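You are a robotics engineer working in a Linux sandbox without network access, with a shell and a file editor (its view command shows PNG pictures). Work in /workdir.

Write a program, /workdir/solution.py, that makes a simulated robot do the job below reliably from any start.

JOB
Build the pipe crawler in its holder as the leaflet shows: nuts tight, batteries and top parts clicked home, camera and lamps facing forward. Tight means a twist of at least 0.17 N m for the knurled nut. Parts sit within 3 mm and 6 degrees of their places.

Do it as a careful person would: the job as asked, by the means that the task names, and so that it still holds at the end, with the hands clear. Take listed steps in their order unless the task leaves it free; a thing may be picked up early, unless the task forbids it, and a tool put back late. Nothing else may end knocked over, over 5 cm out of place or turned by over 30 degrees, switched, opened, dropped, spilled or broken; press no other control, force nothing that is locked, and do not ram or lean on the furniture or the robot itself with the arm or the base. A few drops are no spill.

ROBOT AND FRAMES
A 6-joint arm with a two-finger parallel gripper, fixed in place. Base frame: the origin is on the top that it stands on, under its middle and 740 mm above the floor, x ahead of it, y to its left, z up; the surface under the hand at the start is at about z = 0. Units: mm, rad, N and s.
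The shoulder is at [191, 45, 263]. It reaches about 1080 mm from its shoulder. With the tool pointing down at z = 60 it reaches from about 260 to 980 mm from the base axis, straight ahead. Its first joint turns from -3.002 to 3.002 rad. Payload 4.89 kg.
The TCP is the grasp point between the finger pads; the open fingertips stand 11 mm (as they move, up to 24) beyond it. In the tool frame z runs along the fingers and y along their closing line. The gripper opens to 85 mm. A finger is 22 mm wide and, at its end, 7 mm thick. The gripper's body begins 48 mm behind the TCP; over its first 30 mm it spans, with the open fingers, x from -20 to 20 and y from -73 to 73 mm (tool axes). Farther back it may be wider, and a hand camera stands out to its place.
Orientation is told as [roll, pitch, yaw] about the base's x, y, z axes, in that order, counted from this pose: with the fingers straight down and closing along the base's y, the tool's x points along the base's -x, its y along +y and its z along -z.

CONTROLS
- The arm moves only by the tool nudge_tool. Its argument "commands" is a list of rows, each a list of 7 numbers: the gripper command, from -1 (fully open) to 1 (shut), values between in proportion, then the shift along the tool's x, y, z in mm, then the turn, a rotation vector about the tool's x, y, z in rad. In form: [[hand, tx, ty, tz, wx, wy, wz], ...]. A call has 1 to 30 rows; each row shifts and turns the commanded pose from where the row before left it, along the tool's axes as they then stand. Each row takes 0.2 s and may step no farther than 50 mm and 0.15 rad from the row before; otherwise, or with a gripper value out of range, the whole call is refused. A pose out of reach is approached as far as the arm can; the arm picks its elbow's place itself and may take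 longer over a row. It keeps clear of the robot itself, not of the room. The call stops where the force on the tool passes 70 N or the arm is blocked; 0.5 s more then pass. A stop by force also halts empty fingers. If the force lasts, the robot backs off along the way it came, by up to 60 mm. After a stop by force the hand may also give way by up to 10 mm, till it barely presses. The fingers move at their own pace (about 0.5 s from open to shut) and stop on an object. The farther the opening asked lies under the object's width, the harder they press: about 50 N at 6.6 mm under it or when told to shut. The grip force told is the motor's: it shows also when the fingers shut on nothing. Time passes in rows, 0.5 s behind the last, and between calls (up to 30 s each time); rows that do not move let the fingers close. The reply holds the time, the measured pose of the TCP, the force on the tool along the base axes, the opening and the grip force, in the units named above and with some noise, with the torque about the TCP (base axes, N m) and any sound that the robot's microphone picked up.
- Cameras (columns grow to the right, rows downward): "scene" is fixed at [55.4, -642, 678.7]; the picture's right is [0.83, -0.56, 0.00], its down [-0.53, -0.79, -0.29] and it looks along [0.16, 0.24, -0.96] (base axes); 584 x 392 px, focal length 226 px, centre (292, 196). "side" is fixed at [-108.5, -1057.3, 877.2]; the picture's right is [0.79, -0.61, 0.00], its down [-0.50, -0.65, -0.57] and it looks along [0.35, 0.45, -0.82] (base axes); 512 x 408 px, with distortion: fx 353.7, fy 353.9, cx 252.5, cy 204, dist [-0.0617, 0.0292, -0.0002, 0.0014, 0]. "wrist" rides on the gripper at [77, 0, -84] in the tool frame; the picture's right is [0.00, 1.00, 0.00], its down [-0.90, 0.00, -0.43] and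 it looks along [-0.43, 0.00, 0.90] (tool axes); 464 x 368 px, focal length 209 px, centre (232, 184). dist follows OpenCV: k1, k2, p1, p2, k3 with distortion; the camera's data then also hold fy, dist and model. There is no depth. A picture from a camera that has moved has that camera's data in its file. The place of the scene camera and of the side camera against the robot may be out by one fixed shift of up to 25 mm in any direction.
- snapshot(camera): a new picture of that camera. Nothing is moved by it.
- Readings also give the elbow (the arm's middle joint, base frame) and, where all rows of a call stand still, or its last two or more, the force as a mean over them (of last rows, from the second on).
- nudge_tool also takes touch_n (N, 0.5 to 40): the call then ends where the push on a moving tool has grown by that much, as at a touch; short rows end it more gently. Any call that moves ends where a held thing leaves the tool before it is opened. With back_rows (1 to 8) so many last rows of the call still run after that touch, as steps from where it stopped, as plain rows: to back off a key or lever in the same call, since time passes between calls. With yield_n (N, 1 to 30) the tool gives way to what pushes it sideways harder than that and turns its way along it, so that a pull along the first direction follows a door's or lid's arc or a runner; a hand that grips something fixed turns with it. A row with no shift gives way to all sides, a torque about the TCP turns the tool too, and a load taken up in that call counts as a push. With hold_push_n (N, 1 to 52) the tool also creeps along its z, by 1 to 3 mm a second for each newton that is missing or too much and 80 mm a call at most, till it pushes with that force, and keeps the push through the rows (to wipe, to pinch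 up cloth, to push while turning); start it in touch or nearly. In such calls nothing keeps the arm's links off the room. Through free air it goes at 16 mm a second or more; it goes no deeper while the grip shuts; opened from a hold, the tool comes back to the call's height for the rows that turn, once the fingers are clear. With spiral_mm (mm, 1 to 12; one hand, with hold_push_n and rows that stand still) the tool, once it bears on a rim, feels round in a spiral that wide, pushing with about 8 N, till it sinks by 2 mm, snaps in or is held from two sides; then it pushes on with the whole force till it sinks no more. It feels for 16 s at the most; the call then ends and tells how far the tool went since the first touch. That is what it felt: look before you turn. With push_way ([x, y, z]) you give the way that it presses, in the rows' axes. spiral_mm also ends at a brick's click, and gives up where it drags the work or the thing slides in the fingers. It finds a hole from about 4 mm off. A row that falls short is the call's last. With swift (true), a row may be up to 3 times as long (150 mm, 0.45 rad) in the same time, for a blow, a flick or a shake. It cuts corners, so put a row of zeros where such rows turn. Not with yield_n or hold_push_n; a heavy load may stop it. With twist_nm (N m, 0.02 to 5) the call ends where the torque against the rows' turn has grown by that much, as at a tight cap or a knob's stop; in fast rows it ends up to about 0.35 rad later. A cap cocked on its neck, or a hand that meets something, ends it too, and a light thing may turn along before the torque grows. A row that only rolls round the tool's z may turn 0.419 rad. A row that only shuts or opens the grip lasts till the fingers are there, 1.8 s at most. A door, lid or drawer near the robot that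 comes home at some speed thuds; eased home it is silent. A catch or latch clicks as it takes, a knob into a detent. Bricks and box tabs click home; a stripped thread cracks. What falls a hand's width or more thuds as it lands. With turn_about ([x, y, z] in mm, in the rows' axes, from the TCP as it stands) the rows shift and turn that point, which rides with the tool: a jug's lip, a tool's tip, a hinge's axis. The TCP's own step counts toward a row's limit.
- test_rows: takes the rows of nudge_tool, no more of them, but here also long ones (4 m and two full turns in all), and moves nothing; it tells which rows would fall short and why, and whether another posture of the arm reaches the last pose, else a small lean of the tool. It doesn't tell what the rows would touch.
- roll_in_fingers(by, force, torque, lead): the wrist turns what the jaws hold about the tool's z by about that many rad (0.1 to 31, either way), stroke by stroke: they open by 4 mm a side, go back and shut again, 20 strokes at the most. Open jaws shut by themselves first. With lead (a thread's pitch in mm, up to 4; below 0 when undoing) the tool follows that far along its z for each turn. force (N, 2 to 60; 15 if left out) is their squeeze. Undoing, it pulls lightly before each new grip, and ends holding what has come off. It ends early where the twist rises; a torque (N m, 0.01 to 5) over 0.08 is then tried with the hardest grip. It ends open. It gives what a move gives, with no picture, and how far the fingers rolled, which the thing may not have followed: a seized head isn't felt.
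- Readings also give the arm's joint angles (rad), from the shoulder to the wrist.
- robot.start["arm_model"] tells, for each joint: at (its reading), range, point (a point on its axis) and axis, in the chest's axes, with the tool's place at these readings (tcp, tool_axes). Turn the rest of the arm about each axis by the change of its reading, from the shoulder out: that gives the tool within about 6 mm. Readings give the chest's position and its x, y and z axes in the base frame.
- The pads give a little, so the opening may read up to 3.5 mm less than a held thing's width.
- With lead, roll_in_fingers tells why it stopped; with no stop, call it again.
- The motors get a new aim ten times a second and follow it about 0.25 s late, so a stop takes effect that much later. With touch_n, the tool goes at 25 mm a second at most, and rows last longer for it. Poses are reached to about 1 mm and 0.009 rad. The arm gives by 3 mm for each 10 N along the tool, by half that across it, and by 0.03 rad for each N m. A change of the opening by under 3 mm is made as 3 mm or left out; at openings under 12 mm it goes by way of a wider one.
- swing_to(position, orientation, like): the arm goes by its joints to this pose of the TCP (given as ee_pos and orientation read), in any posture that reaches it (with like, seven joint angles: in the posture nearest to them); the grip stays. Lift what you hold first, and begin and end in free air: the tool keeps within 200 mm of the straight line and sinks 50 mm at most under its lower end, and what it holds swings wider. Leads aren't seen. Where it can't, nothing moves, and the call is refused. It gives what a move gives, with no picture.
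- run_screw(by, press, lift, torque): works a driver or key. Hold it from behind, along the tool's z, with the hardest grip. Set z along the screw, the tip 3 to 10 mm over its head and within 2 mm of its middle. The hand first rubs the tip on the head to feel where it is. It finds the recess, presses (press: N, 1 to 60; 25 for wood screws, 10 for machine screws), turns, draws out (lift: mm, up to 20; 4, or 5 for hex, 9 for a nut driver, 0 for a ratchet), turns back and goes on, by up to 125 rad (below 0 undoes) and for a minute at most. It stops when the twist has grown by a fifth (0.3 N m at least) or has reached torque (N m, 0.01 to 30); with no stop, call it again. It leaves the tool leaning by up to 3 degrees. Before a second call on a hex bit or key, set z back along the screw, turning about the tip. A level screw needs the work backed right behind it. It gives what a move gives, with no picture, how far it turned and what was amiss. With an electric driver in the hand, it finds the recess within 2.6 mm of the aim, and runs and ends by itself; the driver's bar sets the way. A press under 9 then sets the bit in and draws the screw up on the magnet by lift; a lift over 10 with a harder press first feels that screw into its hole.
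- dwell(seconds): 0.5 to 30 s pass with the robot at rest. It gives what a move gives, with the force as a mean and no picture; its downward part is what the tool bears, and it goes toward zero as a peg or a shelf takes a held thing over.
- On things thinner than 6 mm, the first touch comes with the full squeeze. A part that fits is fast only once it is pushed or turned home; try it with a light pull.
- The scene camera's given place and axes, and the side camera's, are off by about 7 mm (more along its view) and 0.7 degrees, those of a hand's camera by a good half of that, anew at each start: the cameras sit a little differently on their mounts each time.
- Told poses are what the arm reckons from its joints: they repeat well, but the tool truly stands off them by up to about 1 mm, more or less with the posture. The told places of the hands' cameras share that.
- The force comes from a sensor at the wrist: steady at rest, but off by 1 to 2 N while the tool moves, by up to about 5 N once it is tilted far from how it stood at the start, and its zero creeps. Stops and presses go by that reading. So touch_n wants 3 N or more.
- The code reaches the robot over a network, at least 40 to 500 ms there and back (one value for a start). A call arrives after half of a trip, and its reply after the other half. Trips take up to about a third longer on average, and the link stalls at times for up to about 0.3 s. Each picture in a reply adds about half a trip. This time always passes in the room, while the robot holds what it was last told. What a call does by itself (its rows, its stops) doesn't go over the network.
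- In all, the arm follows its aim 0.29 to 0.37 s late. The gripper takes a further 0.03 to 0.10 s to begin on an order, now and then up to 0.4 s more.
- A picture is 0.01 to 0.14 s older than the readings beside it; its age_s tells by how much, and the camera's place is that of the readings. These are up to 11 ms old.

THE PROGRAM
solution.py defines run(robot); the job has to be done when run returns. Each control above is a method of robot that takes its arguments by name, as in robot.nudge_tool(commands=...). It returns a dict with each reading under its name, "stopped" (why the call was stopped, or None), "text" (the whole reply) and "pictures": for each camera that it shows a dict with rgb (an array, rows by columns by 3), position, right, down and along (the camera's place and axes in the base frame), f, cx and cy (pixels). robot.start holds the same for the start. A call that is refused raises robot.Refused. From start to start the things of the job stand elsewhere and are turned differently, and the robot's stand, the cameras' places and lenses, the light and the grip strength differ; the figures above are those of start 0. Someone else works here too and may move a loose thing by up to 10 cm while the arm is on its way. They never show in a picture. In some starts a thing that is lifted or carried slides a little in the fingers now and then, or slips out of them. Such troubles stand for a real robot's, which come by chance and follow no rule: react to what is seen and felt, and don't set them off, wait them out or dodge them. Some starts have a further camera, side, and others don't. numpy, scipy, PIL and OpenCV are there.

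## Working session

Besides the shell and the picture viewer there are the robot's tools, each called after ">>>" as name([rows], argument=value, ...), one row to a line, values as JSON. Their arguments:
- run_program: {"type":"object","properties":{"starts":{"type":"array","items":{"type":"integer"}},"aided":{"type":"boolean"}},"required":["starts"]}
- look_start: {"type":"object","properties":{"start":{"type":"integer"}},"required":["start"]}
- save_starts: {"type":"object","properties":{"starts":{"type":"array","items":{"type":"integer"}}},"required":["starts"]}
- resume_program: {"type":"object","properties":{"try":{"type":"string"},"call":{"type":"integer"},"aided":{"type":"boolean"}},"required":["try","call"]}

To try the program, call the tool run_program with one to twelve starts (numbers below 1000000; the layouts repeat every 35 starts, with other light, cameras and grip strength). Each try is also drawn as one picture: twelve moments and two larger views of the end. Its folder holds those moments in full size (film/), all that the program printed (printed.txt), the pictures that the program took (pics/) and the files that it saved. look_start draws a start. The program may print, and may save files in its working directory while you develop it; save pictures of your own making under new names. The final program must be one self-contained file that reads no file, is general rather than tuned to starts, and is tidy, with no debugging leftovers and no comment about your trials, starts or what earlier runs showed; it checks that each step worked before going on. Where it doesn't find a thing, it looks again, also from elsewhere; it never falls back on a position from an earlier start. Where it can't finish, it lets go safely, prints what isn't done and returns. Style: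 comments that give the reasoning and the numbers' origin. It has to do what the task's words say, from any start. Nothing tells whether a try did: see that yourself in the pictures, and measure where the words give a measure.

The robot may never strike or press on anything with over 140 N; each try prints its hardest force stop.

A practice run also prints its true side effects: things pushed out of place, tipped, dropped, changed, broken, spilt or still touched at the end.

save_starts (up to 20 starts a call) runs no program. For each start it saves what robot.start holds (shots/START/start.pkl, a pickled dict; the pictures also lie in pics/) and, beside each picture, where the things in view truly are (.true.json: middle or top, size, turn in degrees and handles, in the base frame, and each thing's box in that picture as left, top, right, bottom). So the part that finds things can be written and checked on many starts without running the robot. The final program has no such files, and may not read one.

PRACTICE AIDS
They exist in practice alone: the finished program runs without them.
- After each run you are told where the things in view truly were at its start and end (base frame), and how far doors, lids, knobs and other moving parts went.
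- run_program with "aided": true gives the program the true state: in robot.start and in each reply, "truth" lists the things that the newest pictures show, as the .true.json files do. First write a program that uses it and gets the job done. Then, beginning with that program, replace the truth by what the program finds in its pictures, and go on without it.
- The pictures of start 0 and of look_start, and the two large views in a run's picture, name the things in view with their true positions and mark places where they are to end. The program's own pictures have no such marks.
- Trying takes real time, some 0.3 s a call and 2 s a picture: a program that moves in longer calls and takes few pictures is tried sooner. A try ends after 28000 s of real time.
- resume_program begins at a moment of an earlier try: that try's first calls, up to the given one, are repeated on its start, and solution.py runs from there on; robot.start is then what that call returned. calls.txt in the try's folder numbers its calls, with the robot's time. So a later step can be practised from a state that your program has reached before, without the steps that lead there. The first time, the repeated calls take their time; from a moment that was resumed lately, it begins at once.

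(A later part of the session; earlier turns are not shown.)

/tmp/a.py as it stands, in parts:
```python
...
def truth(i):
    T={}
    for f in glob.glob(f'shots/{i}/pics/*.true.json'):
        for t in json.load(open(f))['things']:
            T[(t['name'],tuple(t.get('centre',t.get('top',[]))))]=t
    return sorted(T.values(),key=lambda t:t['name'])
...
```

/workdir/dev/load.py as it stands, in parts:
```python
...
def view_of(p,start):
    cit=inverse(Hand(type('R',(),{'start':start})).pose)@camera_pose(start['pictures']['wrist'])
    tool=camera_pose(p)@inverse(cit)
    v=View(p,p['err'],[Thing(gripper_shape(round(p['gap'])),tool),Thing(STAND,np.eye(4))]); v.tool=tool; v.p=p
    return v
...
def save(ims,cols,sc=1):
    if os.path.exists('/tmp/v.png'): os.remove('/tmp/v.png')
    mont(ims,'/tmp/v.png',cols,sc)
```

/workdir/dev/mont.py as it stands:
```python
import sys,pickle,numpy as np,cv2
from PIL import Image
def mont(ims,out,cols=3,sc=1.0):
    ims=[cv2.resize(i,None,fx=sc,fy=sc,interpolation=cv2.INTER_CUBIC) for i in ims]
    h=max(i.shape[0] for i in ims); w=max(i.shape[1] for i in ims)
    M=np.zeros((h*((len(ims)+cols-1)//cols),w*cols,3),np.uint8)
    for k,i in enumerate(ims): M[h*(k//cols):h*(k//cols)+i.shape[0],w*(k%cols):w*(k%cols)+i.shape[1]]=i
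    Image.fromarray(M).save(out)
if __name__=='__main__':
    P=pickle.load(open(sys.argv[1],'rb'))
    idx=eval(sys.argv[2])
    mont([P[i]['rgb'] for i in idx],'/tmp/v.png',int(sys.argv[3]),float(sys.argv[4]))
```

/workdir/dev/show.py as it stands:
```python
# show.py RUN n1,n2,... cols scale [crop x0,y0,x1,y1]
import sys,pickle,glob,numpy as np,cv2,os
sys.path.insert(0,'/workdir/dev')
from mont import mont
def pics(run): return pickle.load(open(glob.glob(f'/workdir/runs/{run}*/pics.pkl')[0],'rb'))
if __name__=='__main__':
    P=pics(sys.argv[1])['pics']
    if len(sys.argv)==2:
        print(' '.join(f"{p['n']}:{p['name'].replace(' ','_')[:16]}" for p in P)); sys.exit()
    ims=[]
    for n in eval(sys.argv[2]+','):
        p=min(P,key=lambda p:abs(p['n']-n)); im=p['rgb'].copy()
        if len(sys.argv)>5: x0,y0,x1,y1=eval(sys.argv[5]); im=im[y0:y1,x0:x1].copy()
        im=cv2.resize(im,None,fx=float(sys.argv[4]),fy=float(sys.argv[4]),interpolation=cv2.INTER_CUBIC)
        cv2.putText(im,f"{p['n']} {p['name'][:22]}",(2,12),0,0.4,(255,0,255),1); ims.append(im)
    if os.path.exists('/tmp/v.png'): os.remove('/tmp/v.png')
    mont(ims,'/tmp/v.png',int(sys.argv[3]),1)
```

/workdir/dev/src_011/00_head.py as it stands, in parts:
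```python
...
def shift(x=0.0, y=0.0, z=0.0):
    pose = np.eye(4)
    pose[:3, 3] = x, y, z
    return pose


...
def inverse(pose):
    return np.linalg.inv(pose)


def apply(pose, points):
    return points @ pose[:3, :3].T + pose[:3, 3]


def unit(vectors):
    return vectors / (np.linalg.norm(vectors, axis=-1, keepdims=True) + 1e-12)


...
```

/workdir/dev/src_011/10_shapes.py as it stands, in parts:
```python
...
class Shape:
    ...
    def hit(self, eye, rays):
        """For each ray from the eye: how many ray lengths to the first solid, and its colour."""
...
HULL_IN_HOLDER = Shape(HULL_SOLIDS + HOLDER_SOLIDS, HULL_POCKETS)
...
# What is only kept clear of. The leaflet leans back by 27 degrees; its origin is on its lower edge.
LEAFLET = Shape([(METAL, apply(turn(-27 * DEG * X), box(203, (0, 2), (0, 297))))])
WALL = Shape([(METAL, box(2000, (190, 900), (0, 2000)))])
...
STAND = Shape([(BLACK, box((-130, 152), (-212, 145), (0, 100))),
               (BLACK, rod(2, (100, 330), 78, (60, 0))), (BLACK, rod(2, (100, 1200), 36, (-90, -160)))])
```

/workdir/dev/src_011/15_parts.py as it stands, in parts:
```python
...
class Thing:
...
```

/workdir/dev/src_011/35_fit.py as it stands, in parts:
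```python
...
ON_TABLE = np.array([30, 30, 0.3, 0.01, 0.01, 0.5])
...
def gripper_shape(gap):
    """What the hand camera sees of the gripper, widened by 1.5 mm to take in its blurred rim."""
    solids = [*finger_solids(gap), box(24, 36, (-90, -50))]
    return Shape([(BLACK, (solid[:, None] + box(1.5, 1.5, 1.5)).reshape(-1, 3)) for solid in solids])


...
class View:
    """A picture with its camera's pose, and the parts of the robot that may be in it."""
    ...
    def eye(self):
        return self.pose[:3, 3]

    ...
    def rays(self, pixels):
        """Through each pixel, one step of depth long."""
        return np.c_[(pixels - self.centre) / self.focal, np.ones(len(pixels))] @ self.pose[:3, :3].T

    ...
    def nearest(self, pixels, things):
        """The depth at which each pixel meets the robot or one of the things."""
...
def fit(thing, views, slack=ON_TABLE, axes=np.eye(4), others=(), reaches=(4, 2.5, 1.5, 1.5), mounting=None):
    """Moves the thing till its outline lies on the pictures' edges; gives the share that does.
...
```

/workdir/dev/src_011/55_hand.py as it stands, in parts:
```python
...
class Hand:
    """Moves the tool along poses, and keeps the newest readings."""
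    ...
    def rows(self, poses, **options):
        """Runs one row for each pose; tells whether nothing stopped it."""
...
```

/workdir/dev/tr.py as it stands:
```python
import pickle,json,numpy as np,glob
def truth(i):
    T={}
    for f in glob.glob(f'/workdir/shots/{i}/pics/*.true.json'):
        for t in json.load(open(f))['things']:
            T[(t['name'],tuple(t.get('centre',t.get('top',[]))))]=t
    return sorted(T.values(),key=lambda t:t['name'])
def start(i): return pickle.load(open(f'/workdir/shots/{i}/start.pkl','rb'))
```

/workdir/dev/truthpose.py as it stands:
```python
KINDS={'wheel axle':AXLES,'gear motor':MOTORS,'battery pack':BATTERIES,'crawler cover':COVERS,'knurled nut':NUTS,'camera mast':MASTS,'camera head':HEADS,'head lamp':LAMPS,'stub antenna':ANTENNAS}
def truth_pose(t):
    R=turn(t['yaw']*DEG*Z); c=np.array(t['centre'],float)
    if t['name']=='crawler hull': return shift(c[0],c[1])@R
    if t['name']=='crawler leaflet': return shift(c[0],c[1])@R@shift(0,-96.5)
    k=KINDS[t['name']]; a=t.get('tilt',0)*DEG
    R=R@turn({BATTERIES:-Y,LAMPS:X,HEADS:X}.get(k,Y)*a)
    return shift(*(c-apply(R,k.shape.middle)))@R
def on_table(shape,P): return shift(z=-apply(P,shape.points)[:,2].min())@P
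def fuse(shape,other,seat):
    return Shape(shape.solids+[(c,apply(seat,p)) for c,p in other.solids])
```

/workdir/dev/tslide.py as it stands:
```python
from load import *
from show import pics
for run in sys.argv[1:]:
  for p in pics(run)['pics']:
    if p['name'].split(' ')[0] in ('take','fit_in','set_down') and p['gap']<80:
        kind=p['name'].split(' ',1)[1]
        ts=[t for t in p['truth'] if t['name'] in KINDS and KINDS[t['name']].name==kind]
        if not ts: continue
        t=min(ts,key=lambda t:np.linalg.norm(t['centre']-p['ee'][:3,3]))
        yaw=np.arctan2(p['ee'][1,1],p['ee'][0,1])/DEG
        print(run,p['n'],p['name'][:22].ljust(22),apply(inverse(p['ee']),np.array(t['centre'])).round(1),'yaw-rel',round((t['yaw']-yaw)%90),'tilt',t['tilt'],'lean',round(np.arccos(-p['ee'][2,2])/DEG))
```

>>> run_program(starts=[0,4], aided=true)

```text
start 0: the program ran to its end; ended at 1238 s after 388 calls; force stops 0; side effects: none; picture: runs/011_start0/film.png
truly, at the start (base frame, mm): wheel axle middle [282.0, -315.0, 33.0], turned -26.0 degrees; wheel axle middle [280.0, -129.0, 33.0], turned -43.0 degrees; gear motor middle [404.0, -204.0, 19.0], turned -112.0 degrees; crawler cover middle [442.0, -757.0, 18.0], turned 70.0 degrees; battery pack middle [162.0, -249.0, 12.0], turned 12.0 degrees; knurled nut middle [256.0, -716.0, 8.0], turned -70.0 degrees; battery pack middle [398.0, -365.0, 12.0], turned -35.0 degrees; knurled nut middle [206.0, -747.0, 8.0], turned 58.0 degrees; camera mast middle [296.0, -809.0, 12.0], turned -97.0 degrees; camera head middle [186.0, -633.0, 16.0], turned 47.0 degrees; head lamp middle [391.0, -500.0, 10.0], turned -178.0 degrees; head lamp middle [376.0, -590.0, 10.0], turned 89.0 degrees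; stub antenna middle [80.0, -965.0, 8.0], turned 138.0 degrees; crawler hull middle [270.0, -520.0, 52.0], turned -90.0 degrees; crawler leaflet middle [565.0, -300.0, 133.0], turned -88.0 degrees
truly, at the end (base frame, mm): wheel axle middle [270.0, -440.0, 38.0], turned -90.0 degrees; wheel axle middle [270.0, -598.0, 38.0], turned -90.0 degrees; gear motor middle [270.0, -519.0, 46.0], turned -90.0 degrees; crawler cover middle [269.0, -518.0, 61.0], turned -90.0 degrees; battery pack middle [269.0, -556.0, 46.0], turned -90.0 degrees; knurled nut middle [269.0, -459.0, 78.0], turned -73.0 degrees; battery pack middle [269.0, -482.0, 46.0], turned -90.0 degrees; knurled nut middle [269.0, -579.0, 78.0], turned -42.0 degrees; camera mast middle [269.0, -518.0, 95.0], turned -90.0 degrees; camera head middle [270.0, -522.0, 131.0], turned -90.0 degrees; head lamp middle [286.0, -614.0, 85.0], turned -90.0 degrees; head lamp middle [254.0, -615.0, 85.0], turned -91.0 degrees; stub antenna middle [269.0, -424.0, 99.0], turned -90.0 degrees; crawler hull middle [269.0, -519.0, 52.0], turned -90.0 degrees; crawler leaflet middle [565.0, -300.0, 133.0], turned -88.0 degrees
: 50, spiral_mm: 3} d=[ 0.2  1.4 -1.1] F=[-0.9, -0.2, -0.8] gap=22.1 the tool went since the first touch: [0.3, 1.7, -1.8] | heard: snap | stopped in row 5: it sank and bears again, or is held from two sides; RESET
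   locate head lamp share 0.90 vs truth [-1.3  1.4 -0. ] tilt 90
#339 t=1115 measure_held [ 0.7  0.4 -1.2] [ 0.   1.8 -0. ] share 0.77
#340 t=1118 take head lamp move gap 24.0 of 24 lean 35 r 667 
#342 t=1123 measure_held [ 1.   0.8 -2.3] [0.  3.2 0.1] share 0.85
   #344 t=1128.7 nudge {touch_n: 4} d=[ 429.7 -634.2   26.6] F=[0.0, -4.2, -1.4] gap=24.0 stopped in row 9: TOUCH
   locate head lamp share 0.76 vs truth [-1.1  0.3 -0.2] tilt 0
#351 t=1143 measure_held [-0.9  0.4  0.5] [-0.1  0.4  0. ] share 0.89
#352 t=1146 take head lamp seat gap 24.0 of 24 lean 0 r 724 
#354 t=1150 measure_held [-0.9  0.4  0.5] [-0.1  0.3  0. ] share 0.89
#354 t=1150 measure_seat [-0.3  0.9 -0. ] [-0.  -0.   0.4]
   #355 t=1153.6 nudge {} d=[-0.2 -0.2 12.4] F=[-1.1, 0.0, -0.3] gap=24.0 
   #356 t=1156.2 nudge {touch_n: 4} d=[ 0.7 -0.   4.3] F=[-1.2, -0.4, -0.6] gap=24.0 stopped in row 9: TOUCH
   #357 t=1166.0 nudge {hold_push_n: 50, spiral_mm: 3} d=[ 1.9 -1.8 -1.4] F=[0.4, 0.9, 3.5] gap=24.0 the tool went since the first touch: [1.5, -1.4, -1.2] | heard: snap | stopped in row 5: it sank and bears again, or is held from two sides; RESET
   locate head lamp share 0.83 vs truth [-1.   0.4 -0.1] tilt 90
#366 t=1183 measure_held [-2.   0.1  2.8] [-0.  -0.5 -0.1] share 0.88
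#367 t=1186 take head lamp move gap 24.0 of 24 lean 21 r 599 
#369 t=1190 measure_held [-1.6  0.4  0.4] [-0.   2.7 -0. ] share 0.77
   #371 t=1195.7 nudge {touch_n: 4} d=[ 414.  -503.2   24.6] F=[2.7, -4.5, -2.6] gap=24.0 stopped in row 8: TOUCH
   locate head lamp share 0.71 vs truth [-0.4  0.9 -0.2] tilt 0
#378 t=1211 measure_held [-3.9  0.2  2.4] [-0.1  3.   0. ] share 0.85
#379 t=1214 take head lamp seat gap 24.0 of 24 lean 0 r 598 
#381 t=1218 measure_held [-3.9  0.3  2.5] [-0.1  3.   0. ] share 0.90
#381 t=1218 measure_seat [0.4 1.9 0. ] [-0.  -0.   0.7]
   #382 t=1220.6 nudge {} d=[-0.  -0.2 11.7] F=[-0.5, 0.0, -0.7] gap=24.0 
   #383 t=1223.7 nudge {touch_n: 4} d=[ 0.2 -0.5 -0.2] F=[-0.6, -0.4, 0.3] gap=24.0 stopped in row 11: TOUCH
   #384 t=1232.0 nudge {hold_push_n: 50, spiral_mm: 3} d=[-1.4  0.2 -1.6] F=[-1.2, 1.2, 2.8] gap=24.0 the tool went since the first touch: [-1.4, 0.9, -1.3] | heard: snap | stopped in row 5: it sank and bears again, or is held from two sides; RESET
cpu 12 pics 104

start 4: the program ran to its end; ended at 1022 s after 374 calls; force stops 0; side effects: none; picture: runs/011_start4/film.png
truly, at the start (base frame, mm): wheel axle middle [314.0, -293.0, 33.0], turned -121.0 degrees; wheel axle middle [322.0, -142.0, 33.0], turned -54.0 degrees; gear motor middle [530.0, -11.0, 19.0], turned -4.0 degrees; crawler cover middle [958.0, -329.0, 18.0], turned -78.0 degrees; battery pack middle [479.0, -129.0, 12.0], turned 149.0 degrees; knurled nut middle [431.0, -240.0, 8.0], turned -43.0 degrees; battery pack middle [464.0, -442.0, 12.0], turned 58.0 degrees; knurled nut middle [495.0, -331.0, 8.0], turned 20.0 degrees; camera mast middle [723.0, -687.0, 12.0], turned -6.0 degrees; camera head middle [690.0, -217.0, 16.0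], turned 129.0 degrees; head lamp middle [728.0, -300.0, 10.0], turned 145.0 degrees; head lamp middle [785.0, -409.0, 10.0], turned -171.0 degrees; stub antenna middle [542.0, -522.0, 8.0], turned 134.0 degrees; crawler hull middle [594.0, -283.0, 52.0], turned -45.0 degrees; crawler leaflet middle [716.0, 24.0, 133.0], turned -48.0 degrees
truly, at the end (base frame, mm): wheel axle middle [650.0, -339.0, 38.0], turned -45.0 degrees; wheel axle middle [538.0, -226.0, 38.0], turned -45.0 degrees; gear motor middle [594.0, -282.0, 46.0], turned 135.0 degrees; crawler cover middle [594.0, -282.0, 61.0], turned -45.0 degrees; battery pack middle [620.0, -308.0, 46.0], turned 136.0 degrees; knurled nut middle [636.0, -325.0, 78.0], turned -30.0 degrees; battery pack middle [567.0, -256.0, 46.0], turned -44.0 degrees; knurled nut middle [551.0, -240.0, 78.0], turned 44.0 degrees; camera mast middle [594.0, -282.0, 95.0], turned -45.0 degrees; camera head middle [596.0, -284.0, 131.0], turned -46.0 degrees; head lamp middle [651.0, -361.0, 85.0], turned -45.0 degrees; head lamp middle [673.0, -338.0, 85.0], turned -45.0 degrees; stub antenna middle [527.0, -216.0, 99.0], turned -45.0 degrees; crawler hull middle [594.0, -282.0, 52.0], turned -45.0 degrees; crawler leaflet middle [716.0, 24.0, 133.0], turned -48.0 degrees
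nudge {hold_push_n: 50, spiral_mm: 3} d=[-1.6  0.9 -0.9] F=[0.4, 0.1, -1.5] gap=22.0 the tool went since the first touch: [-1.6, 0.8, -2.2] | heard: snap | stopped in row 5: it sank and bears again, or is held from two sides; RESET
   locate head lamp share 0.81 vs truth [ 0.7 -0.8 -0. ] tilt 90
#325 t=926 measure_held [-1.7 -1.   0.4] [-0.   1.4 -0.1] share 0.84
#326 t=928 take head lamp move gap 24.1 of 24 lean 21 r 733 
#328 t=933 measure_held [-2.3 -1.   4. ] [-0.  -2.9 -0.1] share 0.83
   #330 t=937.3 nudge {touch_n: 4} d=[ 468.7 -429.4   23.6] F=[3.1, 1.7, 1.3] gap=24.1 stopped in row 9: TOUCH
   locate head lamp share 0.82 vs truth [ 0.7 -1.1 -0.2] tilt 0
#337 t=950 measure_held [ 1.  -0.7  0.8] [-0.1 -1.8 -0. ] share 0.88
#338 t=951 take head lamp seat gap 24.1 of 24 lean 0 r 575 
#340 t=955 measure_held [ 0.9 -0.7  1. ] [-0.  -2.1 -0.1] share 0.89
#340 t=955 measure_seat [-0.6 -0.  -0.1] [-0.  -0.  -0.2]
   #341 t=956.9 nudge {} d=[ 0.3  0.2 12.1] F=[-0.5, 0.7, -0.4] gap=24.1 
   #342 t=958.8 nudge {touch_n: 4} d=[ 0.2 -0.3  8.2] F=[-0.1, -0.2, 0.1] gap=24.1 stopped in row 7: TOUCH
   #343 t=964.3 nudge {hold_push_n: 50, spiral_mm: 3} d=[ 0.4  1.9 -0. ] F=[-1.3, -0.2, 3.5] gap=24.1 the tool went since the first touch: [0.0, 2.4, -8.0] | heard: snap | stopped in row 5: it sank and bears again, or is held from two sides; RESET
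   locate head lamp share 0.86 vs truth [ 1.3 -1.6 -0.1] tilt 90
#352 t=979 measure_held [-0.5 -0.7 -2.3] [-0.   1.7 -0. ] share 0.89
#353 t=982 take head lamp move gap 24.1 of 24 lean 28 r 834 
#355 t=986 measure_held [-0.6 -0.7 -2.3] [-0.   1.8  0. ] share 0.85
   #357 t=990.2 nudge {touch_n: 4} d=[ 468.5 -429.7   23.1] F=[2.3, 1.7, 1.3] gap=24.1 stopped in row 11: TOUCH
   locate head lamp share 0.77 vs truth [ 1.1 -0.4 -0.2] tilt 0
#364 t=1003 measure_held [ 0.4 -0.7  0.6] [-0.1 -1.  -0. ] share 0.83
#365 t=1005 take head lamp seat gap 24.1 of 24 lean 0 r 577 
#367 t=1008 measure_held [-0.3 -0.7  1.1] [-0.1 -0.4 -0. ] share 0.85
#367 t=1008 measure_seat [-0.7  0.2  0. ] [-0.  -0.  -0.1]
   #368 t=1010.1 nudge {} d=[ 0.1 -0.1 11.9] F=[0.1, 0.2, -0.1] gap=24.1 
   #369 t=1012.0 nudge {touch_n: 4} d=[-0.2 -0.2  7.6] F=[0.1, 0.3, 0.4] gap=24.1 stopped in row 7: TOUCH
   #370 t=1017.5 nudge {hold_push_n: 50, spiral_mm: 3} d=[ 0.5  2.  -0.5] F=[-1.4, 0.8, 3.2] gap=24.1 the tool went since the first touch: [0.5, 2.6, -8.0] | heard: snap | stopped in row 5: it sank and bears again, or is held from two sides; RESET
cpu 16 pics 101
```

```bash
cd /workdir; cp -r dev/src dev/src_011; for s in 0 4; do echo == $s; grep -E "setback|spiral|roll_|twist|hold_push|take |thud|truth differs" runs/011_start$s/printed.txt | sed -e 's/the tool went since the first touch/went/; s/stopped in row 5: it sank and bears again, or is held from two sides; RESET/SANK/; s/nudge //; s/hold_push_n/P/; s/spiral_mm/S/; s/{by: 31, force: 15, torque: 0.25, lead: 1.0}//; s/ t=[0-9.]*//' | cut -c1-170 | grep -v "take .* seat"; done; ls -la --time-style=full-iso runs/011_start*/pics.pkl runs/011_start*/solution.py
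```

```text
== 0
#33 take camera head move gap 44.8 of 44.8 lean 1 r 644 
#59 take wheel axle move gap 16.8 of 16 lean 28 r 254 
   #90 {P: 10} d=[ 0.2 -0.6  5.6] F=[-0.2, 3.6, 11.4] gap=33.9 
   #92 {P: 12, S: 3} d=[ 1.2 -2.7  5.8] F=[2.4, 9.1, 4.9] gap=33.9 went: [1.3, -2.8, 0.3]
#103 take battery pack move gap 36.0 of 35.8 lean 21 r 496 
   #120 {P: 50, S: 3} d=[-1.1  1.1 -0.7] F=[0.5, -1.1, 1.4] gap=36.0 went: [-1.1, 1.7, -12.3] | heard: snap | SANK
#130 take battery pack move gap 37.1 of 36.6 lean 42 r 268 
#142 take battery pack move gap 36.0 of 35.8 lean 21 r 399 
   #159 {P: 50, S: 3} d=[ 0.4 -1.3  0.3] F=[-0.2, 0.9, 1.6] gap=36.0 went: [0.0, -1.7, -17.0] | heard: snap | SANK
   #189 {P: 8, S: 3} d=[ 0.6 -1.6  5.4] F=[0.5, -1.3, 0.3] gap=24.8 went: [0.0, -1.0, 0.0] | SANK
   #190 roll_  d=[-0.4 -0.9  2.1] F=[-0.1, -0.3, 0.2] gap=37.6 fingers rolled: 17.104 | strokes: 6
   #191 roll_  d=[-0.6 -1.1 -0.6] F=[-0.4, -0.3, -0.5] gap=37.6 fingers rolled: 15.708 | strokes: 6
   #192 roll_  d=[ 0.2 -1.3 -1.3] F=[-0.4, -0.2, -0.4] gap=37.6 fingers rolled: 4.992 | strokes: 4 | stopped: the twist at the wrist rose to the torque asked for
     twist [-0.1, -0.02, 0.17] [0.016, 0.01, -1.953]
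     twist [0.09, -0.02, 0.27] [0.016, 0.01, -1.965]
   #210 {P: 8, S: 3} d=[ 2.4 -2.2  4.7] F=[-1.7, 0.6, -0.1] gap=24.8 went: [1.7, -1.2, 0.1] | SANK
   #211 roll_  d=[ 1.  -2.   1.9] F=[-0.7, -0.6, -0.2] gap=37.6 fingers rolled: 17.104 | strokes: 6
   #212 roll_  d=[ 1.6 -1.2 -1.5] F=[-0.6, 0.0, -0.4] gap=37.6 fingers rolled: 15.708 | strokes: 6
   #213 roll_  d=[ 1.4 -1.  -2.1] F=[-1.0, -0.5, -0.6] gap=37.1 fingers rolled: 5.428 | strokes: 4 | stopped: the twist at the wrist rose to the torque asked for
     twist [-0.27, -0.19, 0.21] [-0.002, -0.002, -2.941]
#225 take camera mast move gap 28.0 of 27.6 lean 0 r 842 
#237 take camera mast move gap 28.0 of 27.6 lean 36 r 775 
   #254 {P: 50, S: 3} d=[ 0.  -1.6 -0.4] F=[-0.2, -1.1, 0.3] gap=17.9 went: [0.0, -0.7, -1.4] | heard: snap | SANK
setback: the fingers missed the camera head, gap 0.0 for 44.8
   truth differs 0.000259246533848383 {'name': 'camera head', 'centre': [163.0, -680.0, 16.0], 'size': [45.0, 32.0, 40.0], 'yaw': 63.0, 'tilt': 90, 'foot_top_z': [0.0, 32
#274 take camera head move gap 45.1 of 44.8 lean 49 r 686 
   #291 {P: 50, S: 3} d=[-0.1 -3.8 -1.5] F=[-1.3, -1.0, 0.3] gap=32.0 went: [-0.2, -2.5, -6.7] | heard: snap | SANK
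#301 take antenna move gap 56.8 of 55.5 lean 35 r 965 
#313 take antenna move gap 22.1 of 21.8 lean 35 r 774 
   #330 {P: 50, S: 3} d=[ 0.2  1.4 -1.1] F=[-0.9, -0.2, -0.8] gap=22.1 went: [0.3, 1.7, -1.8] | heard: snap | SANK
#340 take head lamp move gap 24.0 of 24 lean 35 r 667 
   #357 {P: 50, S: 3} d=[ 1.9 -1.8 -1.4] F=[0.4, 0.9, 3.5] gap=24.0 went: [1.5, -1.4, -1.2] | heard: snap | SANK
#367 take head lamp move gap 24.0 of 24 lean 21 r 599 
   #384 {P: 50, S: 3} d=[-1.4  0.2 -1.6] F=[-1.2, 1.2, 2.8] gap=24.0 went: [-1.4, 0.9, -1.3] | heard: snap | SANK
== 4
   #52 {P: 10} d=[-0.1 -0.2 -0.3] F=[-3.1, 2.1, 7.1] gap=16.8 
#77 take battery pack move gap 36.0 of 35.8 lean 0 r 439 
#89 take battery pack move gap 36.0 of 35.8 lean 0 r 600 
#101 take battery pack move gap 36.0 of 35.8 lean 21 r 551 
   #118 {P: 50, S: 3} d=[ 0.8 -0.2 -0.2] F=[-0.9, 0.5, 0.7] gap=36.0 went: [0.8, 0.4, -12.2] | heard: snap | SANK
#128 take battery pack move gap 36.0 of 35.8 lean 49 r 450 
   #145 {P: 50, S: 3} d=[ 0.9  0.5 -0.1] F=[-2.1, 2.0, 1.1] gap=36.0 went: [1.3, 0.5, -11.8] | heard: snap | SANK
#155 take cover move gap 58.1 of 58 lean 14 r 957 
   #186 {P: 8, S: 3} d=[-0.7  1.7  4.8] F=[1.8, 0.6, -0.3] gap=23.1 went: [-1.1, 2.0, -5.0] | SANK
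   #187 roll_  d=[-1.   0.4  2.3] F=[-0.3, -0.2, 0.0] gap=35.3 fingers rolled: 17.279 | strokes: 7
   #188 roll_  d=[-0.9  1.1 -1.4] F=[-0.2, -0.1, -0.2] gap=34.6 fingers rolled: 15.708 | strokes: 6
   #189 roll_  d=[-0.7  1.1 -1.9] F=[-0.3, 0.3, -0.9] gap=34.6 fingers rolled: 4.712 | strokes: 4 | stopped: the twist at the wrist rose to the torque asked for
     twist [0.0, 0.07, 0.23] [-0.007, -0.007, -1.192]
   #206 {P: 8, S: 3} d=[-0.5  2.4  5.1] F=[0.5, -1.0, 0.5] gap=24.8 went: [-0.6, 2.7, -5.0] | SANK
   #207 roll_  d=[-0.3  2.   2.5] F=[-0.1, 0.0, 0.6] gap=37.4 fingers rolled: 17.279 | strokes: 7
   #208 roll_  d=[-0.4  1.8 -0.1] F=[-0.2, 0.0, -0.2] gap=37.4 fingers rolled: 15.708 | strokes: 6
   #209 roll_  d=[-1.5  1.5 -0.7] F=[-0.2, 0.5, 0.0] gap=37.1 fingers rolled: 4.573 | strokes: 4 | stopped: the twist at the wrist rose to the torque asked for
     twist [-0.06, 0.05, 0.36] [-0.003, 0.002, -1.149]
#221 take camera mast move gap 28.0 of 27.6 lean 14 r 956 
#233 take camera mast move gap 28.0 of 27.6 lean 35 r 552 
   #250 {P: 50, S: 3} d=[-0.7 -0.7 -1.2] F=[-0.1, 0.1, 0.2] gap=17.8 went: [-0.3, -0.3, -1.3] | heard: snap | SANK
#260 take camera head move gap 44.8 of 44.8 lean 6 r 667 
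#272 take camera head move gap 44.8 of 44.8 lean 35 r 676 
   #289 {P: 50, S: 3} d=[ 0.6 -0.3 -0.5] F=[-0.3, 0.6, 1.7] gap=31.8 went: [0.9, -0.6, -8.2] | heard: snap | SANK
#299 take antenna move gap 22.0 of 21.8 lean 35 r 711 
   #316 {P: 50, S: 3} d=[-1.6  0.9 -0.9] F=[0.4, 0.1, -1.5] gap=22.0 went: [-1.6, 0.8, -2.2] | heard: snap | SANK
#326 take head lamp move gap 24.1 of 24 lean 21 r 733 
   #343 {P: 50, S: 3} d=[ 0.4  1.9 -0. ] F=[-1.3, -0.2, 3.5] gap=24.1 went: [0.0, 2.4, -8.0] | heard: snap | SANK
#353 take head lamp move gap 24.1 of 24 lean 28 r 834 
   #370 {P: 50, S: 3} d=[ 0.5  2.  -0.5] F=[-1.4, 0.8, 3.2] gap=24.1 went: [0.5, 2.6, -8.0] | heard: snap | SANK
-rw-r--r-- 1 agent agent 55410286 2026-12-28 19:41:07.619854481 +0000 runs/011_start0/pics.pkl
-rw-r--r-- 1 agent agent    64609 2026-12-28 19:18:50.015042302 +0000 runs/011_start0/solution.py
-rw-r--r-- 1 agent agent 53863347 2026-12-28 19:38:38.727847363 +0000 runs/011_start4/pics.pkl
-rw-r--r-- 1 agent agent    64609 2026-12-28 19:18:50.619173002 +0000 runs/011_start4/solution.py
```

View /workdir/runs/011_start4/film.png

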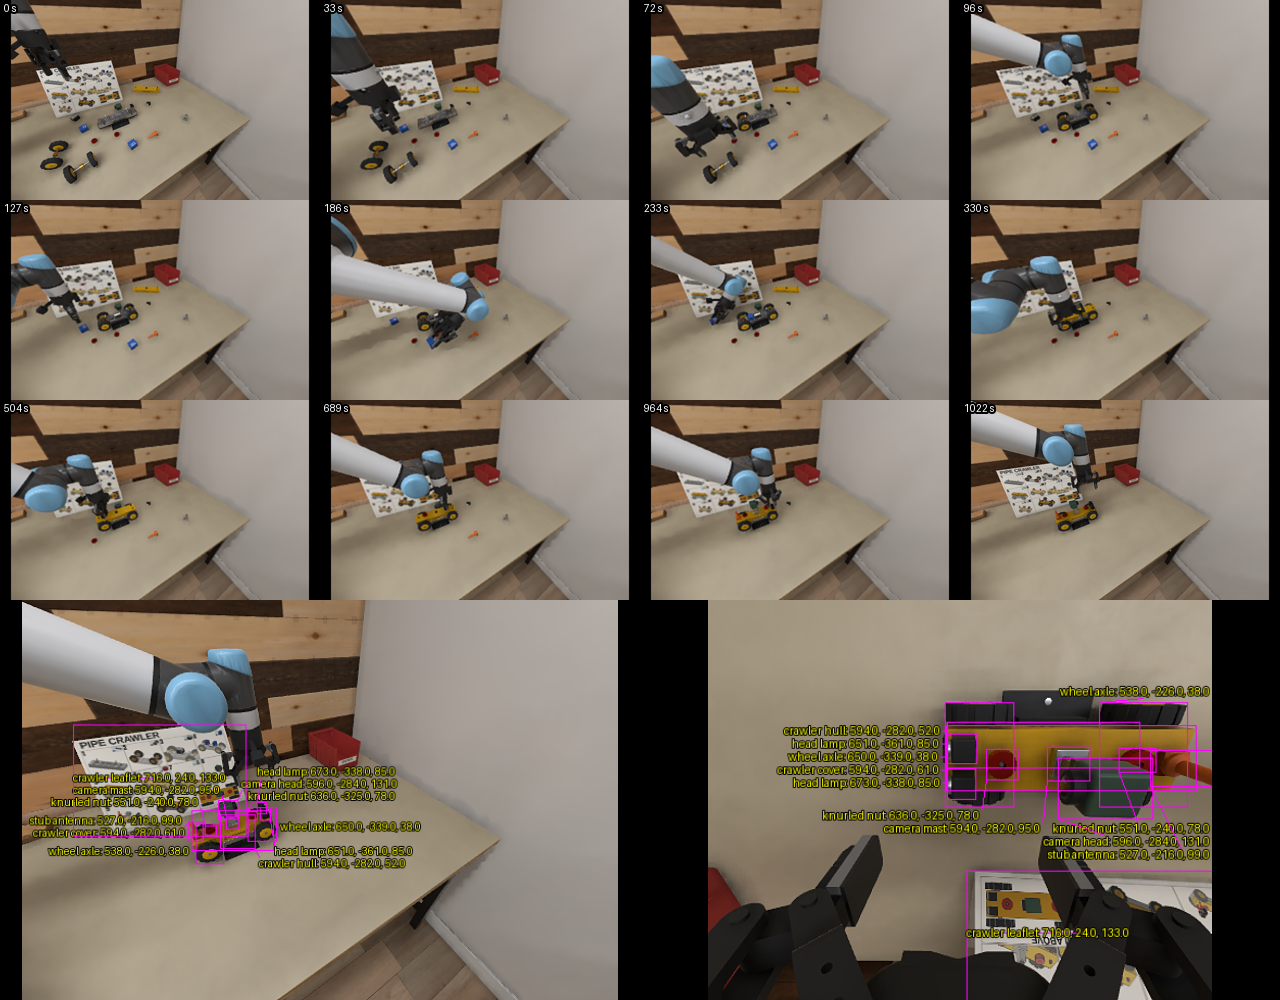

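```bash
cd /workdir/dev; python3 tslide.py 011_start0 | grep -i motor; cat > t6.py <<'E'
from load import *
ims=[]
for i in range(35):
    s=start(i); ims.append(cv2.resize(s['pictures']['scene']['rgb'],(228,160),interpolation=cv2.INTER_AREA))
    h=[t for t in truth(i) if t['name']=='crawler hull']
    c=s['pictures']['scene']
    print(i,np.round(s['ee_pos']).astype(int),'hull-rel',apply(inverse(truth_pose(h[0])),np.array(s['ee_pos'])).round().astype(int) if h else None,c['rgb'].shape[:2],round(c['f']),'cam',np.round(c['position']).astype(int), 'side' in s['pictures'],end=' | ' if i%2==0 else '\n')
save(ims,6)
E
python3 t6.py
```

```text
011_start0 84 take gear motor        [ 0.2  0.3 23.8] yaw-rel 0 tilt 0 lean 0
011_start0 87 fit_in gear motor      [-0.2 -0.4 27.9] yaw-rel 90 tilt 1 lean 0
0 [ 356 -452  317] hull-rel [-68  86 317] (392, 584) 226 cam [  55 -642  679] True | 1 [ 351 -338  281] hull-rel [-133 -211  281] (392, 584) 254 cam [  75 -638  532] True
2 [408 240 355] hull-rel None (392, 584) 292 cam [ 233 -479  688] True | 3 [ 394 -214  363] hull-rel [ -91 -143  363] (392, 584) 261 cam [ 237 -641  683] True
4 [ 510 -139  332] hull-rel [-162   42  332] (392, 584) 206 cam [ 245 -643  530] True | 5 [ 246 -482  322] hull-rel None (392, 584) 221 cam [ 402 -636  681] True
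6 [448 -62 285] hull-rel [-209  254  285] (392, 584) 227 cam [ 411 -642  680] True | 7 [ 247 -457  290] hull-rel None (392, 584) 304 cam [ 405 -632  683] True
8 [ 404 -487  342] hull-rel None (392, 584) 217 cam [  78 -498  534] True | 9 [494  58 362] hull-rel None (392, 584) 227 cam [ 242 -493  687] True
10 [478 -92 312] hull-rel [-216    3  312] (392, 584) 229 cam [  60 -481  685] True | 11 [ 547 -336  368] hull-rel [  4 -21 368] (392, 584) 254 cam [ 402 -634  682] True
12 [ 332 -394  287] hull-rel [-106 -314  287] (392, 584) 225 cam [243 485 692] True | 13 [ 438 -124  301] hull-rel [-182    6  301] (392, 584) 247 cam [  61 -627  689] True
14 [632  45 310] hull-rel [-155  258  310] (392, 584) 273 cam [  75 -639  532] True | 15 [ 596 -248  327] hull-rel [ 27  25 327] (392, 584) 260 cam [ 412 -482  525] True
16 [ 275 -575  292] hull-rel None (392, 584) 292 cam [ 397 -636  680] True | 17 [452 121 345] hull-rel None (392, 584) 205 cam [ 401 -477  527] True
18 [597 -10 283] hull-rel [-191  296  283] (392, 584) 223 cam [ 408 -630  525] True | 19 [ 144 -458  349] hull-rel None (392, 584) 274 cam [ 232 -631  686] True
20 [ 427 -164  347] hull-rel [-201   66  347] (392, 584) 286 cam [ 410 -634  683] True | 21 [518 -43 273] hull-rel [-173  115  273] (392, 584) 223 cam [ 415 -632  527] True
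22 [ 334 -322  335] hull-rel [-155 -262  335] (392, 584) 254 cam [  72 -483  532] True | 23 [ 573 -283  329] hull-rel [-94  13 329] (392, 584) 200 cam [  62 -483  524] True
24 [ 190 -451  326] hull-rel None (392, 584) 240 cam [ 229 -630  525] True | 25 [437   9 287] hull-rel [-317   45  287] (392, 584) 221 cam [ 412 -631  526] True
26 [ 446 -386  350] hull-rel [ -32 -178  350] (392, 584) 266 cam [  77 -643  532] True | 27 [ 428 -438  312] hull-rel [  -7 -277  312] (392, 584) 275 cam [  74 -488  531] True
28 [439   5 357] hull-rel [-263   93  357] (392, 584) 282 cam [ 240 -491  685] True | 29 [542 228 319] hull-rel None (392, 584) 295 cam [ 238 -634  688] True
30 [632  98 364] hull-rel None (392, 584) 227 cam [ 228 -627  688] True | 31 [ -11 -560  345] hull-rel None (392, 584) 196 cam [ 215 -503  678] True
32 [ 348 -543  289] hull-rel [   9 -358  289] (392, 584) 224 cam [ 412 -502  679] True | 33 [544 -30 268] hull-rel [-214  293  268] (392, 584) 234 cam [ 228 -488  680] True
34 [519  18 294] hull-rel [-215  159  294] (392, 584) 234 cam [ 414 -630  528] True | 
```

View /tmp/v.png

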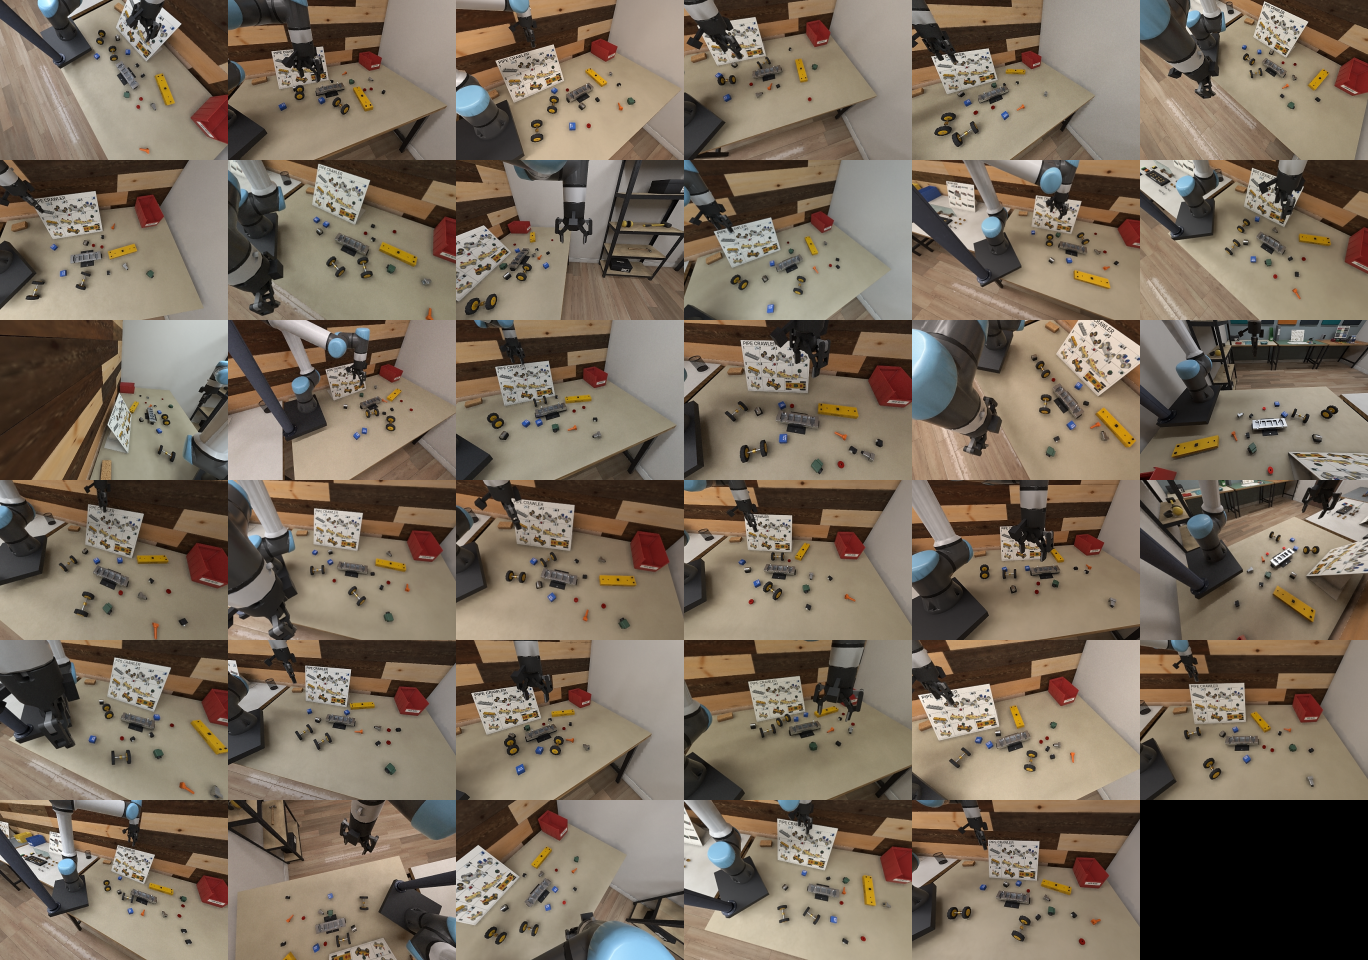

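```bash
cd /workdir/dev; cat > t7.py <<'E'
from load import *
rel={}
for i in range(35):
    T=truth(i); h=[t for t in T if t['name']=='crawler hull']
    if not h: continue
    H=truth_pose(h[0]); c=start(i)['pictures']['scene']; aim=np.array(c['position'])-np.array(c['along'])*c['position'][2]/c['along'][2]
    rel.setdefault('aim',[]).append([*apply(inverse(H),aim),0])
    for t in T:
        if 'centre' in t: rel.setdefault(t['name'],[]).append([*apply(inverse(H),np.array(t['centre'])),(t['yaw']-h[0]['yaw']+180)%360-180]); rel.setdefault('size '+t['name'],[]).append([*t['size'],0]) if t['name'] not in KINDS else 0
for k,v in rel.items(): v=np.array(v); print(k.ljust(22),len(v),v.min(0).round(),v.max(0).round())
D=pics('011_start4')
for p in D['pics'][:30:2]:
    v=view_of(p,D['start']); g=np.mgrid[4:460:6,4:365:6].reshape(2,-1).T.astype(float); ok=np.isinf(v.nearest(g,[]))
    print(np.median(v.rgb[g[ok,1].astype(int),g[ok,0].astype(int)],axis=0),v.rgb.mean().round(),end=' ')
E
python3 t7.py
```

```text
aim                    23 [-411. -125.    0.    0.] [348. 464.   0.   0.]
battery pack           46 [-379. -220.   12. -180.] [ 90. 172.  12. 136.]
camera head            23 [-130. -271.   16. -155.] [446. 147.  16. 176.]
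camera mast            23 [ -80. -302.   12. -130.] [453. 202.  12. 171.]
crawler cover          23 [  80. -223.   18. -179.] [363. 259.  18. 167.]
crawler hull           23 [-0.  0. 52.  0.] [ 0.  0. 52.  0.]
size crawler hull      23 [220.  58.  60.   0.] [220.  58.  60.   0.]
crawler leaflet        15 [-274.  264.  133.   -3.] [-69. 316. 133.   6.]
size crawler leaflet   15 [420. 193. 265.   0.] [420. 193. 265.   0.]
gear motor             23 [-354. -165.   19. -163.] [ 49. 166.  19. 168.]
head lamp              46 [ -20. -274.   10. -178.] [474. 226.  10. 179.]
knurled nut            46 [-146. -301.    8. -180.] [396. 263.   8. 169.]
stub antenna           23 [   2. -228.    8. -174.] [506. 245.   8. 179.]
wheel axle             46 [-467. -254.   33. -180.] [ 95. 134.  33. 167.]
sanding block          1 [-581.  350.   15.   12.] [-581.  350.   15.   12.]
size sanding block     1 [110.  62.  30.   0.] [110.  62.  30.   0.]
[135. 119.  99.] 100.0 [135. 122. 106.] 101.0 [135. 123. 110.] 100.0 [141. 131. 117.] 104.0 [152. 140. 119.] 110.0 [136. 126. 106.] 102.0 [135.5 119.   99. ] 95.0 [111. 101.  84.] 79.0 [118. 107.  96.] 93.0 [123. 113.  96.] 89.0 [113. 101.  85.] 85.0 [127. 117. 100.] 93.0 [142. 129. 110.] 98.0 [129. 119. 101.] 88.0 [133. 123. 104.] 99.0 
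```

>>> save_starts(starts=[35,36,37,38,39,40,41,42,43,44,45,46,47,48,49,50,51,52,53,54])

```text
shots/35: start.pkl, pics/000_scene.true.json, pics/000_wrist.true.json, pics/000_side.true.json
shots/36: start.pkl, pics/000_scene.true.json, pics/000_wrist.true.json, pics/000_side.true.json
shots/37: start.pkl, pics/000_scene.true.json, pics/000_wrist.true.json, pics/000_side.true.json
shots/38: start.pkl, pics/000_scene.true.json, pics/000_wrist.true.json, pics/000_side.true.json
shots/39: start.pkl, pics/000_scene.true.json, pics/000_wrist.true.json, pics/000_side.true.json
shots/40: start.pkl, pics/000_scene.true.json, pics/000_wrist.true.json, pics/000_side.true.json
shots/41: start.pkl, pics/000_scene.true.json, pics/000_wrist.true.json, pics/000_side.true.json
shots/42: start.pkl, pics/000_scene.true.json, pics/000_wrist.true.json, pics/000_side.true.json
shots/43: start.pkl, pics/000_scene.true.json, pics/000_wrist.true.json, pics/000_side.true.json
shots/44: start.pkl, pics/000_scene.true.json, pics/000_wrist.true.json, pics/000_side.true.json
shots/45: start.pkl, pics/000_scene.true.json, pics/000_wrist.true.json, pics/000_side.true.json
shots/46: start.pkl, pics/000_scene.true.json, pics/000_wrist.true.json, pics/000_side.true.json
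shots/47: start.pkl, pics/000_scene.true.json, pics/000_wrist.true.json, pics/000_side.true.json
shots/48: start.pkl, pics/000_scene.true.json, pics/000_wrist.true.json, pics/000_side.true.json
shots/49: start.pkl, pics/000_scene.true.json, pics/000_wrist.true.json, pics/000_side.true.json
shots/50: start.pkl, pics/000_scene.true.json, pics/000_wrist.true.json, pics/000_side.true.json
shots/51: start.pkl, pics/000_scene.true.json, pics/000_wrist.true.json, pics/000_side.true.json
shots/52: start.pkl, pics/000_scene.true.json, pics/000_wrist.true.json, pics/000_side.true.json
shots/53: start.pkl, pics/000_scene.true.json, pics/000_wrist.true.json, pics/000_side.true.json
shots/54: start.pkl, pics/000_scene.true.json, pics/000_wrist.true.json, pics/000_side.true.json
```

```bash
cd /workdir/dev; sed -i 's/box(203, (0, 2), (0, 297))/box(210, (0, 2), (0, 297))/' src/10_shapes.py; cat > tlabel.py <<'E'
from load import *
rng=np.random.default_rng(0)
def things_of(T):
    out=[]
    for t in T:
        if t['name'] in KINDS: out.append((t['name'],Thing(KINDS[t['name']].shape,truth_pose(t)),t))
        elif t['name']=='crawler hull': out.append(('hull',Thing(HULL_IN_HOLDER,truth_pose(t)),t))
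        elif t['name']=='crawler leaflet': out.append(('leaflet',Thing(LEAFLET,truth_pose(t)),t))
    return out
ROWS=[]
def label(v,T,H,tag,extra=()):
    th=things_of(T); h,w=v.rgb.shape[:2]
    g=np.mgrid[0:h,0:w][::-1].reshape(2,-1).T.astype(float); rays=v.rays(g)
    depth=v.nearest(g,extra); lab=np.where(np.isfinite(depth),-2,-1); names=[]
    for k,(n,t,tt) in enumerate(th):
        names.append(n)
        if tt['foot_top_z'][0]<2 and n not in('hull','leaflet'):
            t.pose=on_table(t.shape,t.pose); s=fit(t,[v],ON_TABLE*(.2,.2,1,1,1,.1),reaches=(4,2.5,1.5))
        elif n=='hull': s=fit(t,[v],ON_TABLE*(.2,.2,1,1,1,.1),reaches=(4,2.5,1.5))+.2
        else: s=1 if n=='leaflet' else 0
        near=np.flatnonzero(np.linalg.norm(np.cross(unit(rays),t.middle-v.eye),axis=1)<t.shape.radius)
        if not len(near): continue
        d,c=t.hit(v.eye,rays[near]); m=d<depth[near]; depth[near[m]]=d[m]; lab[near[m]]=10*k+c[m] if s>.5 else -2
    P=apply(inverse(H),v.eye-rays*(v.eye[2]/np.minimum(rays[:,2:],-1e-3)))
    lab[(lab==-1)&((abs(P[:,0])>450)|(P[:,1]>170)|(P[:,1]<-280))]=-2
    L=lab.reshape(h,w).astype(np.float32); pure=(cv2.erode(L,np.ones((3,3)))==cv2.dilate(L,np.ones((3,3)))).ravel()
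    free=cv2.erode((L==-1).astype(np.uint8),np.ones((7,7))).ravel()>0
    if free.sum()<8000: return
    rgb=cv2.GaussianBlur(v.rgb,(0,0),.6).reshape(-1,3); tab=np.median(rgb[free],axis=0)
    for l in np.unique(lab):
        if l==-2: continue
        idx=np.flatnonzero(free if l==-1 else (lab==l)&pure)
        if len(idx)<5: continue
        idx=rng.choice(idx,min(len(idx),600 if l==-1 else 60),replace=False)
        ROWS.append((tag,'table' if l==-1 else names[l//10],-1 if l==-1 else l%10,rgb[idx],tab))
for run in ('011_start0','011_start4','009'):
    D=pics(run)
    for p in D['pics']:
        if p['cam']=='wrist' and p['name'].split(' ')[0] in('survey','locate'):
            v=view_of(p,D['start']); label(v,p['truth'],p['crawler'],run,[Thing(LEAFLET,p['crawler']@shift(-150,190))][:0])
for i in range(55):
    T=truth(i); h=[t for t in T if t['name']=='crawler hull']
    if not h: continue
    s=start(i); hand=Hand(type('R',(),{'start':s}))
    v=View(s['pictures']['wrist'],robot=[Thing(gripper_shape(85),hand.pose),Thing(STAND,np.eye(4))]); label(v,T,truth_pose(h[0]),f'w{i}')
pickle.dump(ROWS,open('/tmp/rows.pkl','wb'))
E
OMP_NUM_THREADS=1 python3 tlabel.py; cat > tplot.py <<'E'
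from load import *
import matplotlib; matplotlib.use('Agg'); import matplotlib.pyplot as plt
R=pickle.load(open('/tmp/rows.pkl','rb'))
def feat(rgb,tab):
    l=np.log((rgb+12)/(tab+12)); return np.c_[l.mean(1),l[:,0]-l[:,1],l[:,1]-l[:,2]]
G={}
for tag,n,c,rgb,tab in R: G.setdefault((n,c),[]).append(feat(rgb,tab))
fig,ax=plt.subplots(2,3,figsize=(14,9)); ax=ax.ravel()
groups=[[('table',-1),('camera mast',1),('head lamp',0),('camera head',5)],[('table',-1),('hull',1),('leaflet',1),('wheel axle',0)],[('table',-1),('crawler cover',2),('wheel axle',2),('stub antenna',3),('knurled nut',4),('battery pack',6),('battery pack',1)]]
for k,g in enumerate(groups):
    for key in g:
        f=np.vstack(G[key]); f=f[np.random.permutation(len(f))[:1500]]
        ax[k].plot(f[:,1],f[:,2],'.',ms=2,label=str(key)); ax[k+3].plot(f[:,0],f[:,2],'.',ms=2)
    ax[k].legend(markerscale=5,fontsize=8); ax[k].set_xlabel('r-g'); ax[k+3].set_xlabel('L'); ax[k].grid(); ax[k+3].grid()
plt.tight_layout(); plt.savefig('/tmp/v.png',dpi=90)
for key,f in sorted(G.items()):
    f=np.vstack(f); print(str(key).ljust(22),len(f),*[np.percentile(f[:,k],(5,50,95)) for k in range(3)])
T=np.array([r[4] for r in R if r[1]=='table']); print('table',np.percentile(T[:,1],(0,50,100)),np.percentile(np.log(T[:,0]/T[:,1]),(0,50,100)),np.percentile(np.log(T[:,1]/T[:,2]),(0,50,100)))
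E
rm -f /tmp/v.png; python3 tplot.py
```

```text
Traceback (most recent call last):
  File "/workdir/dev/tplot.py", line 2, in <module>
    import matplotlib; matplotlib.use('Agg'); import matplotlib.pyplot as plt
    ^^^^^^^^^^^^^^^^^
ModuleNotFoundError: No module named 'matplotlib'
```

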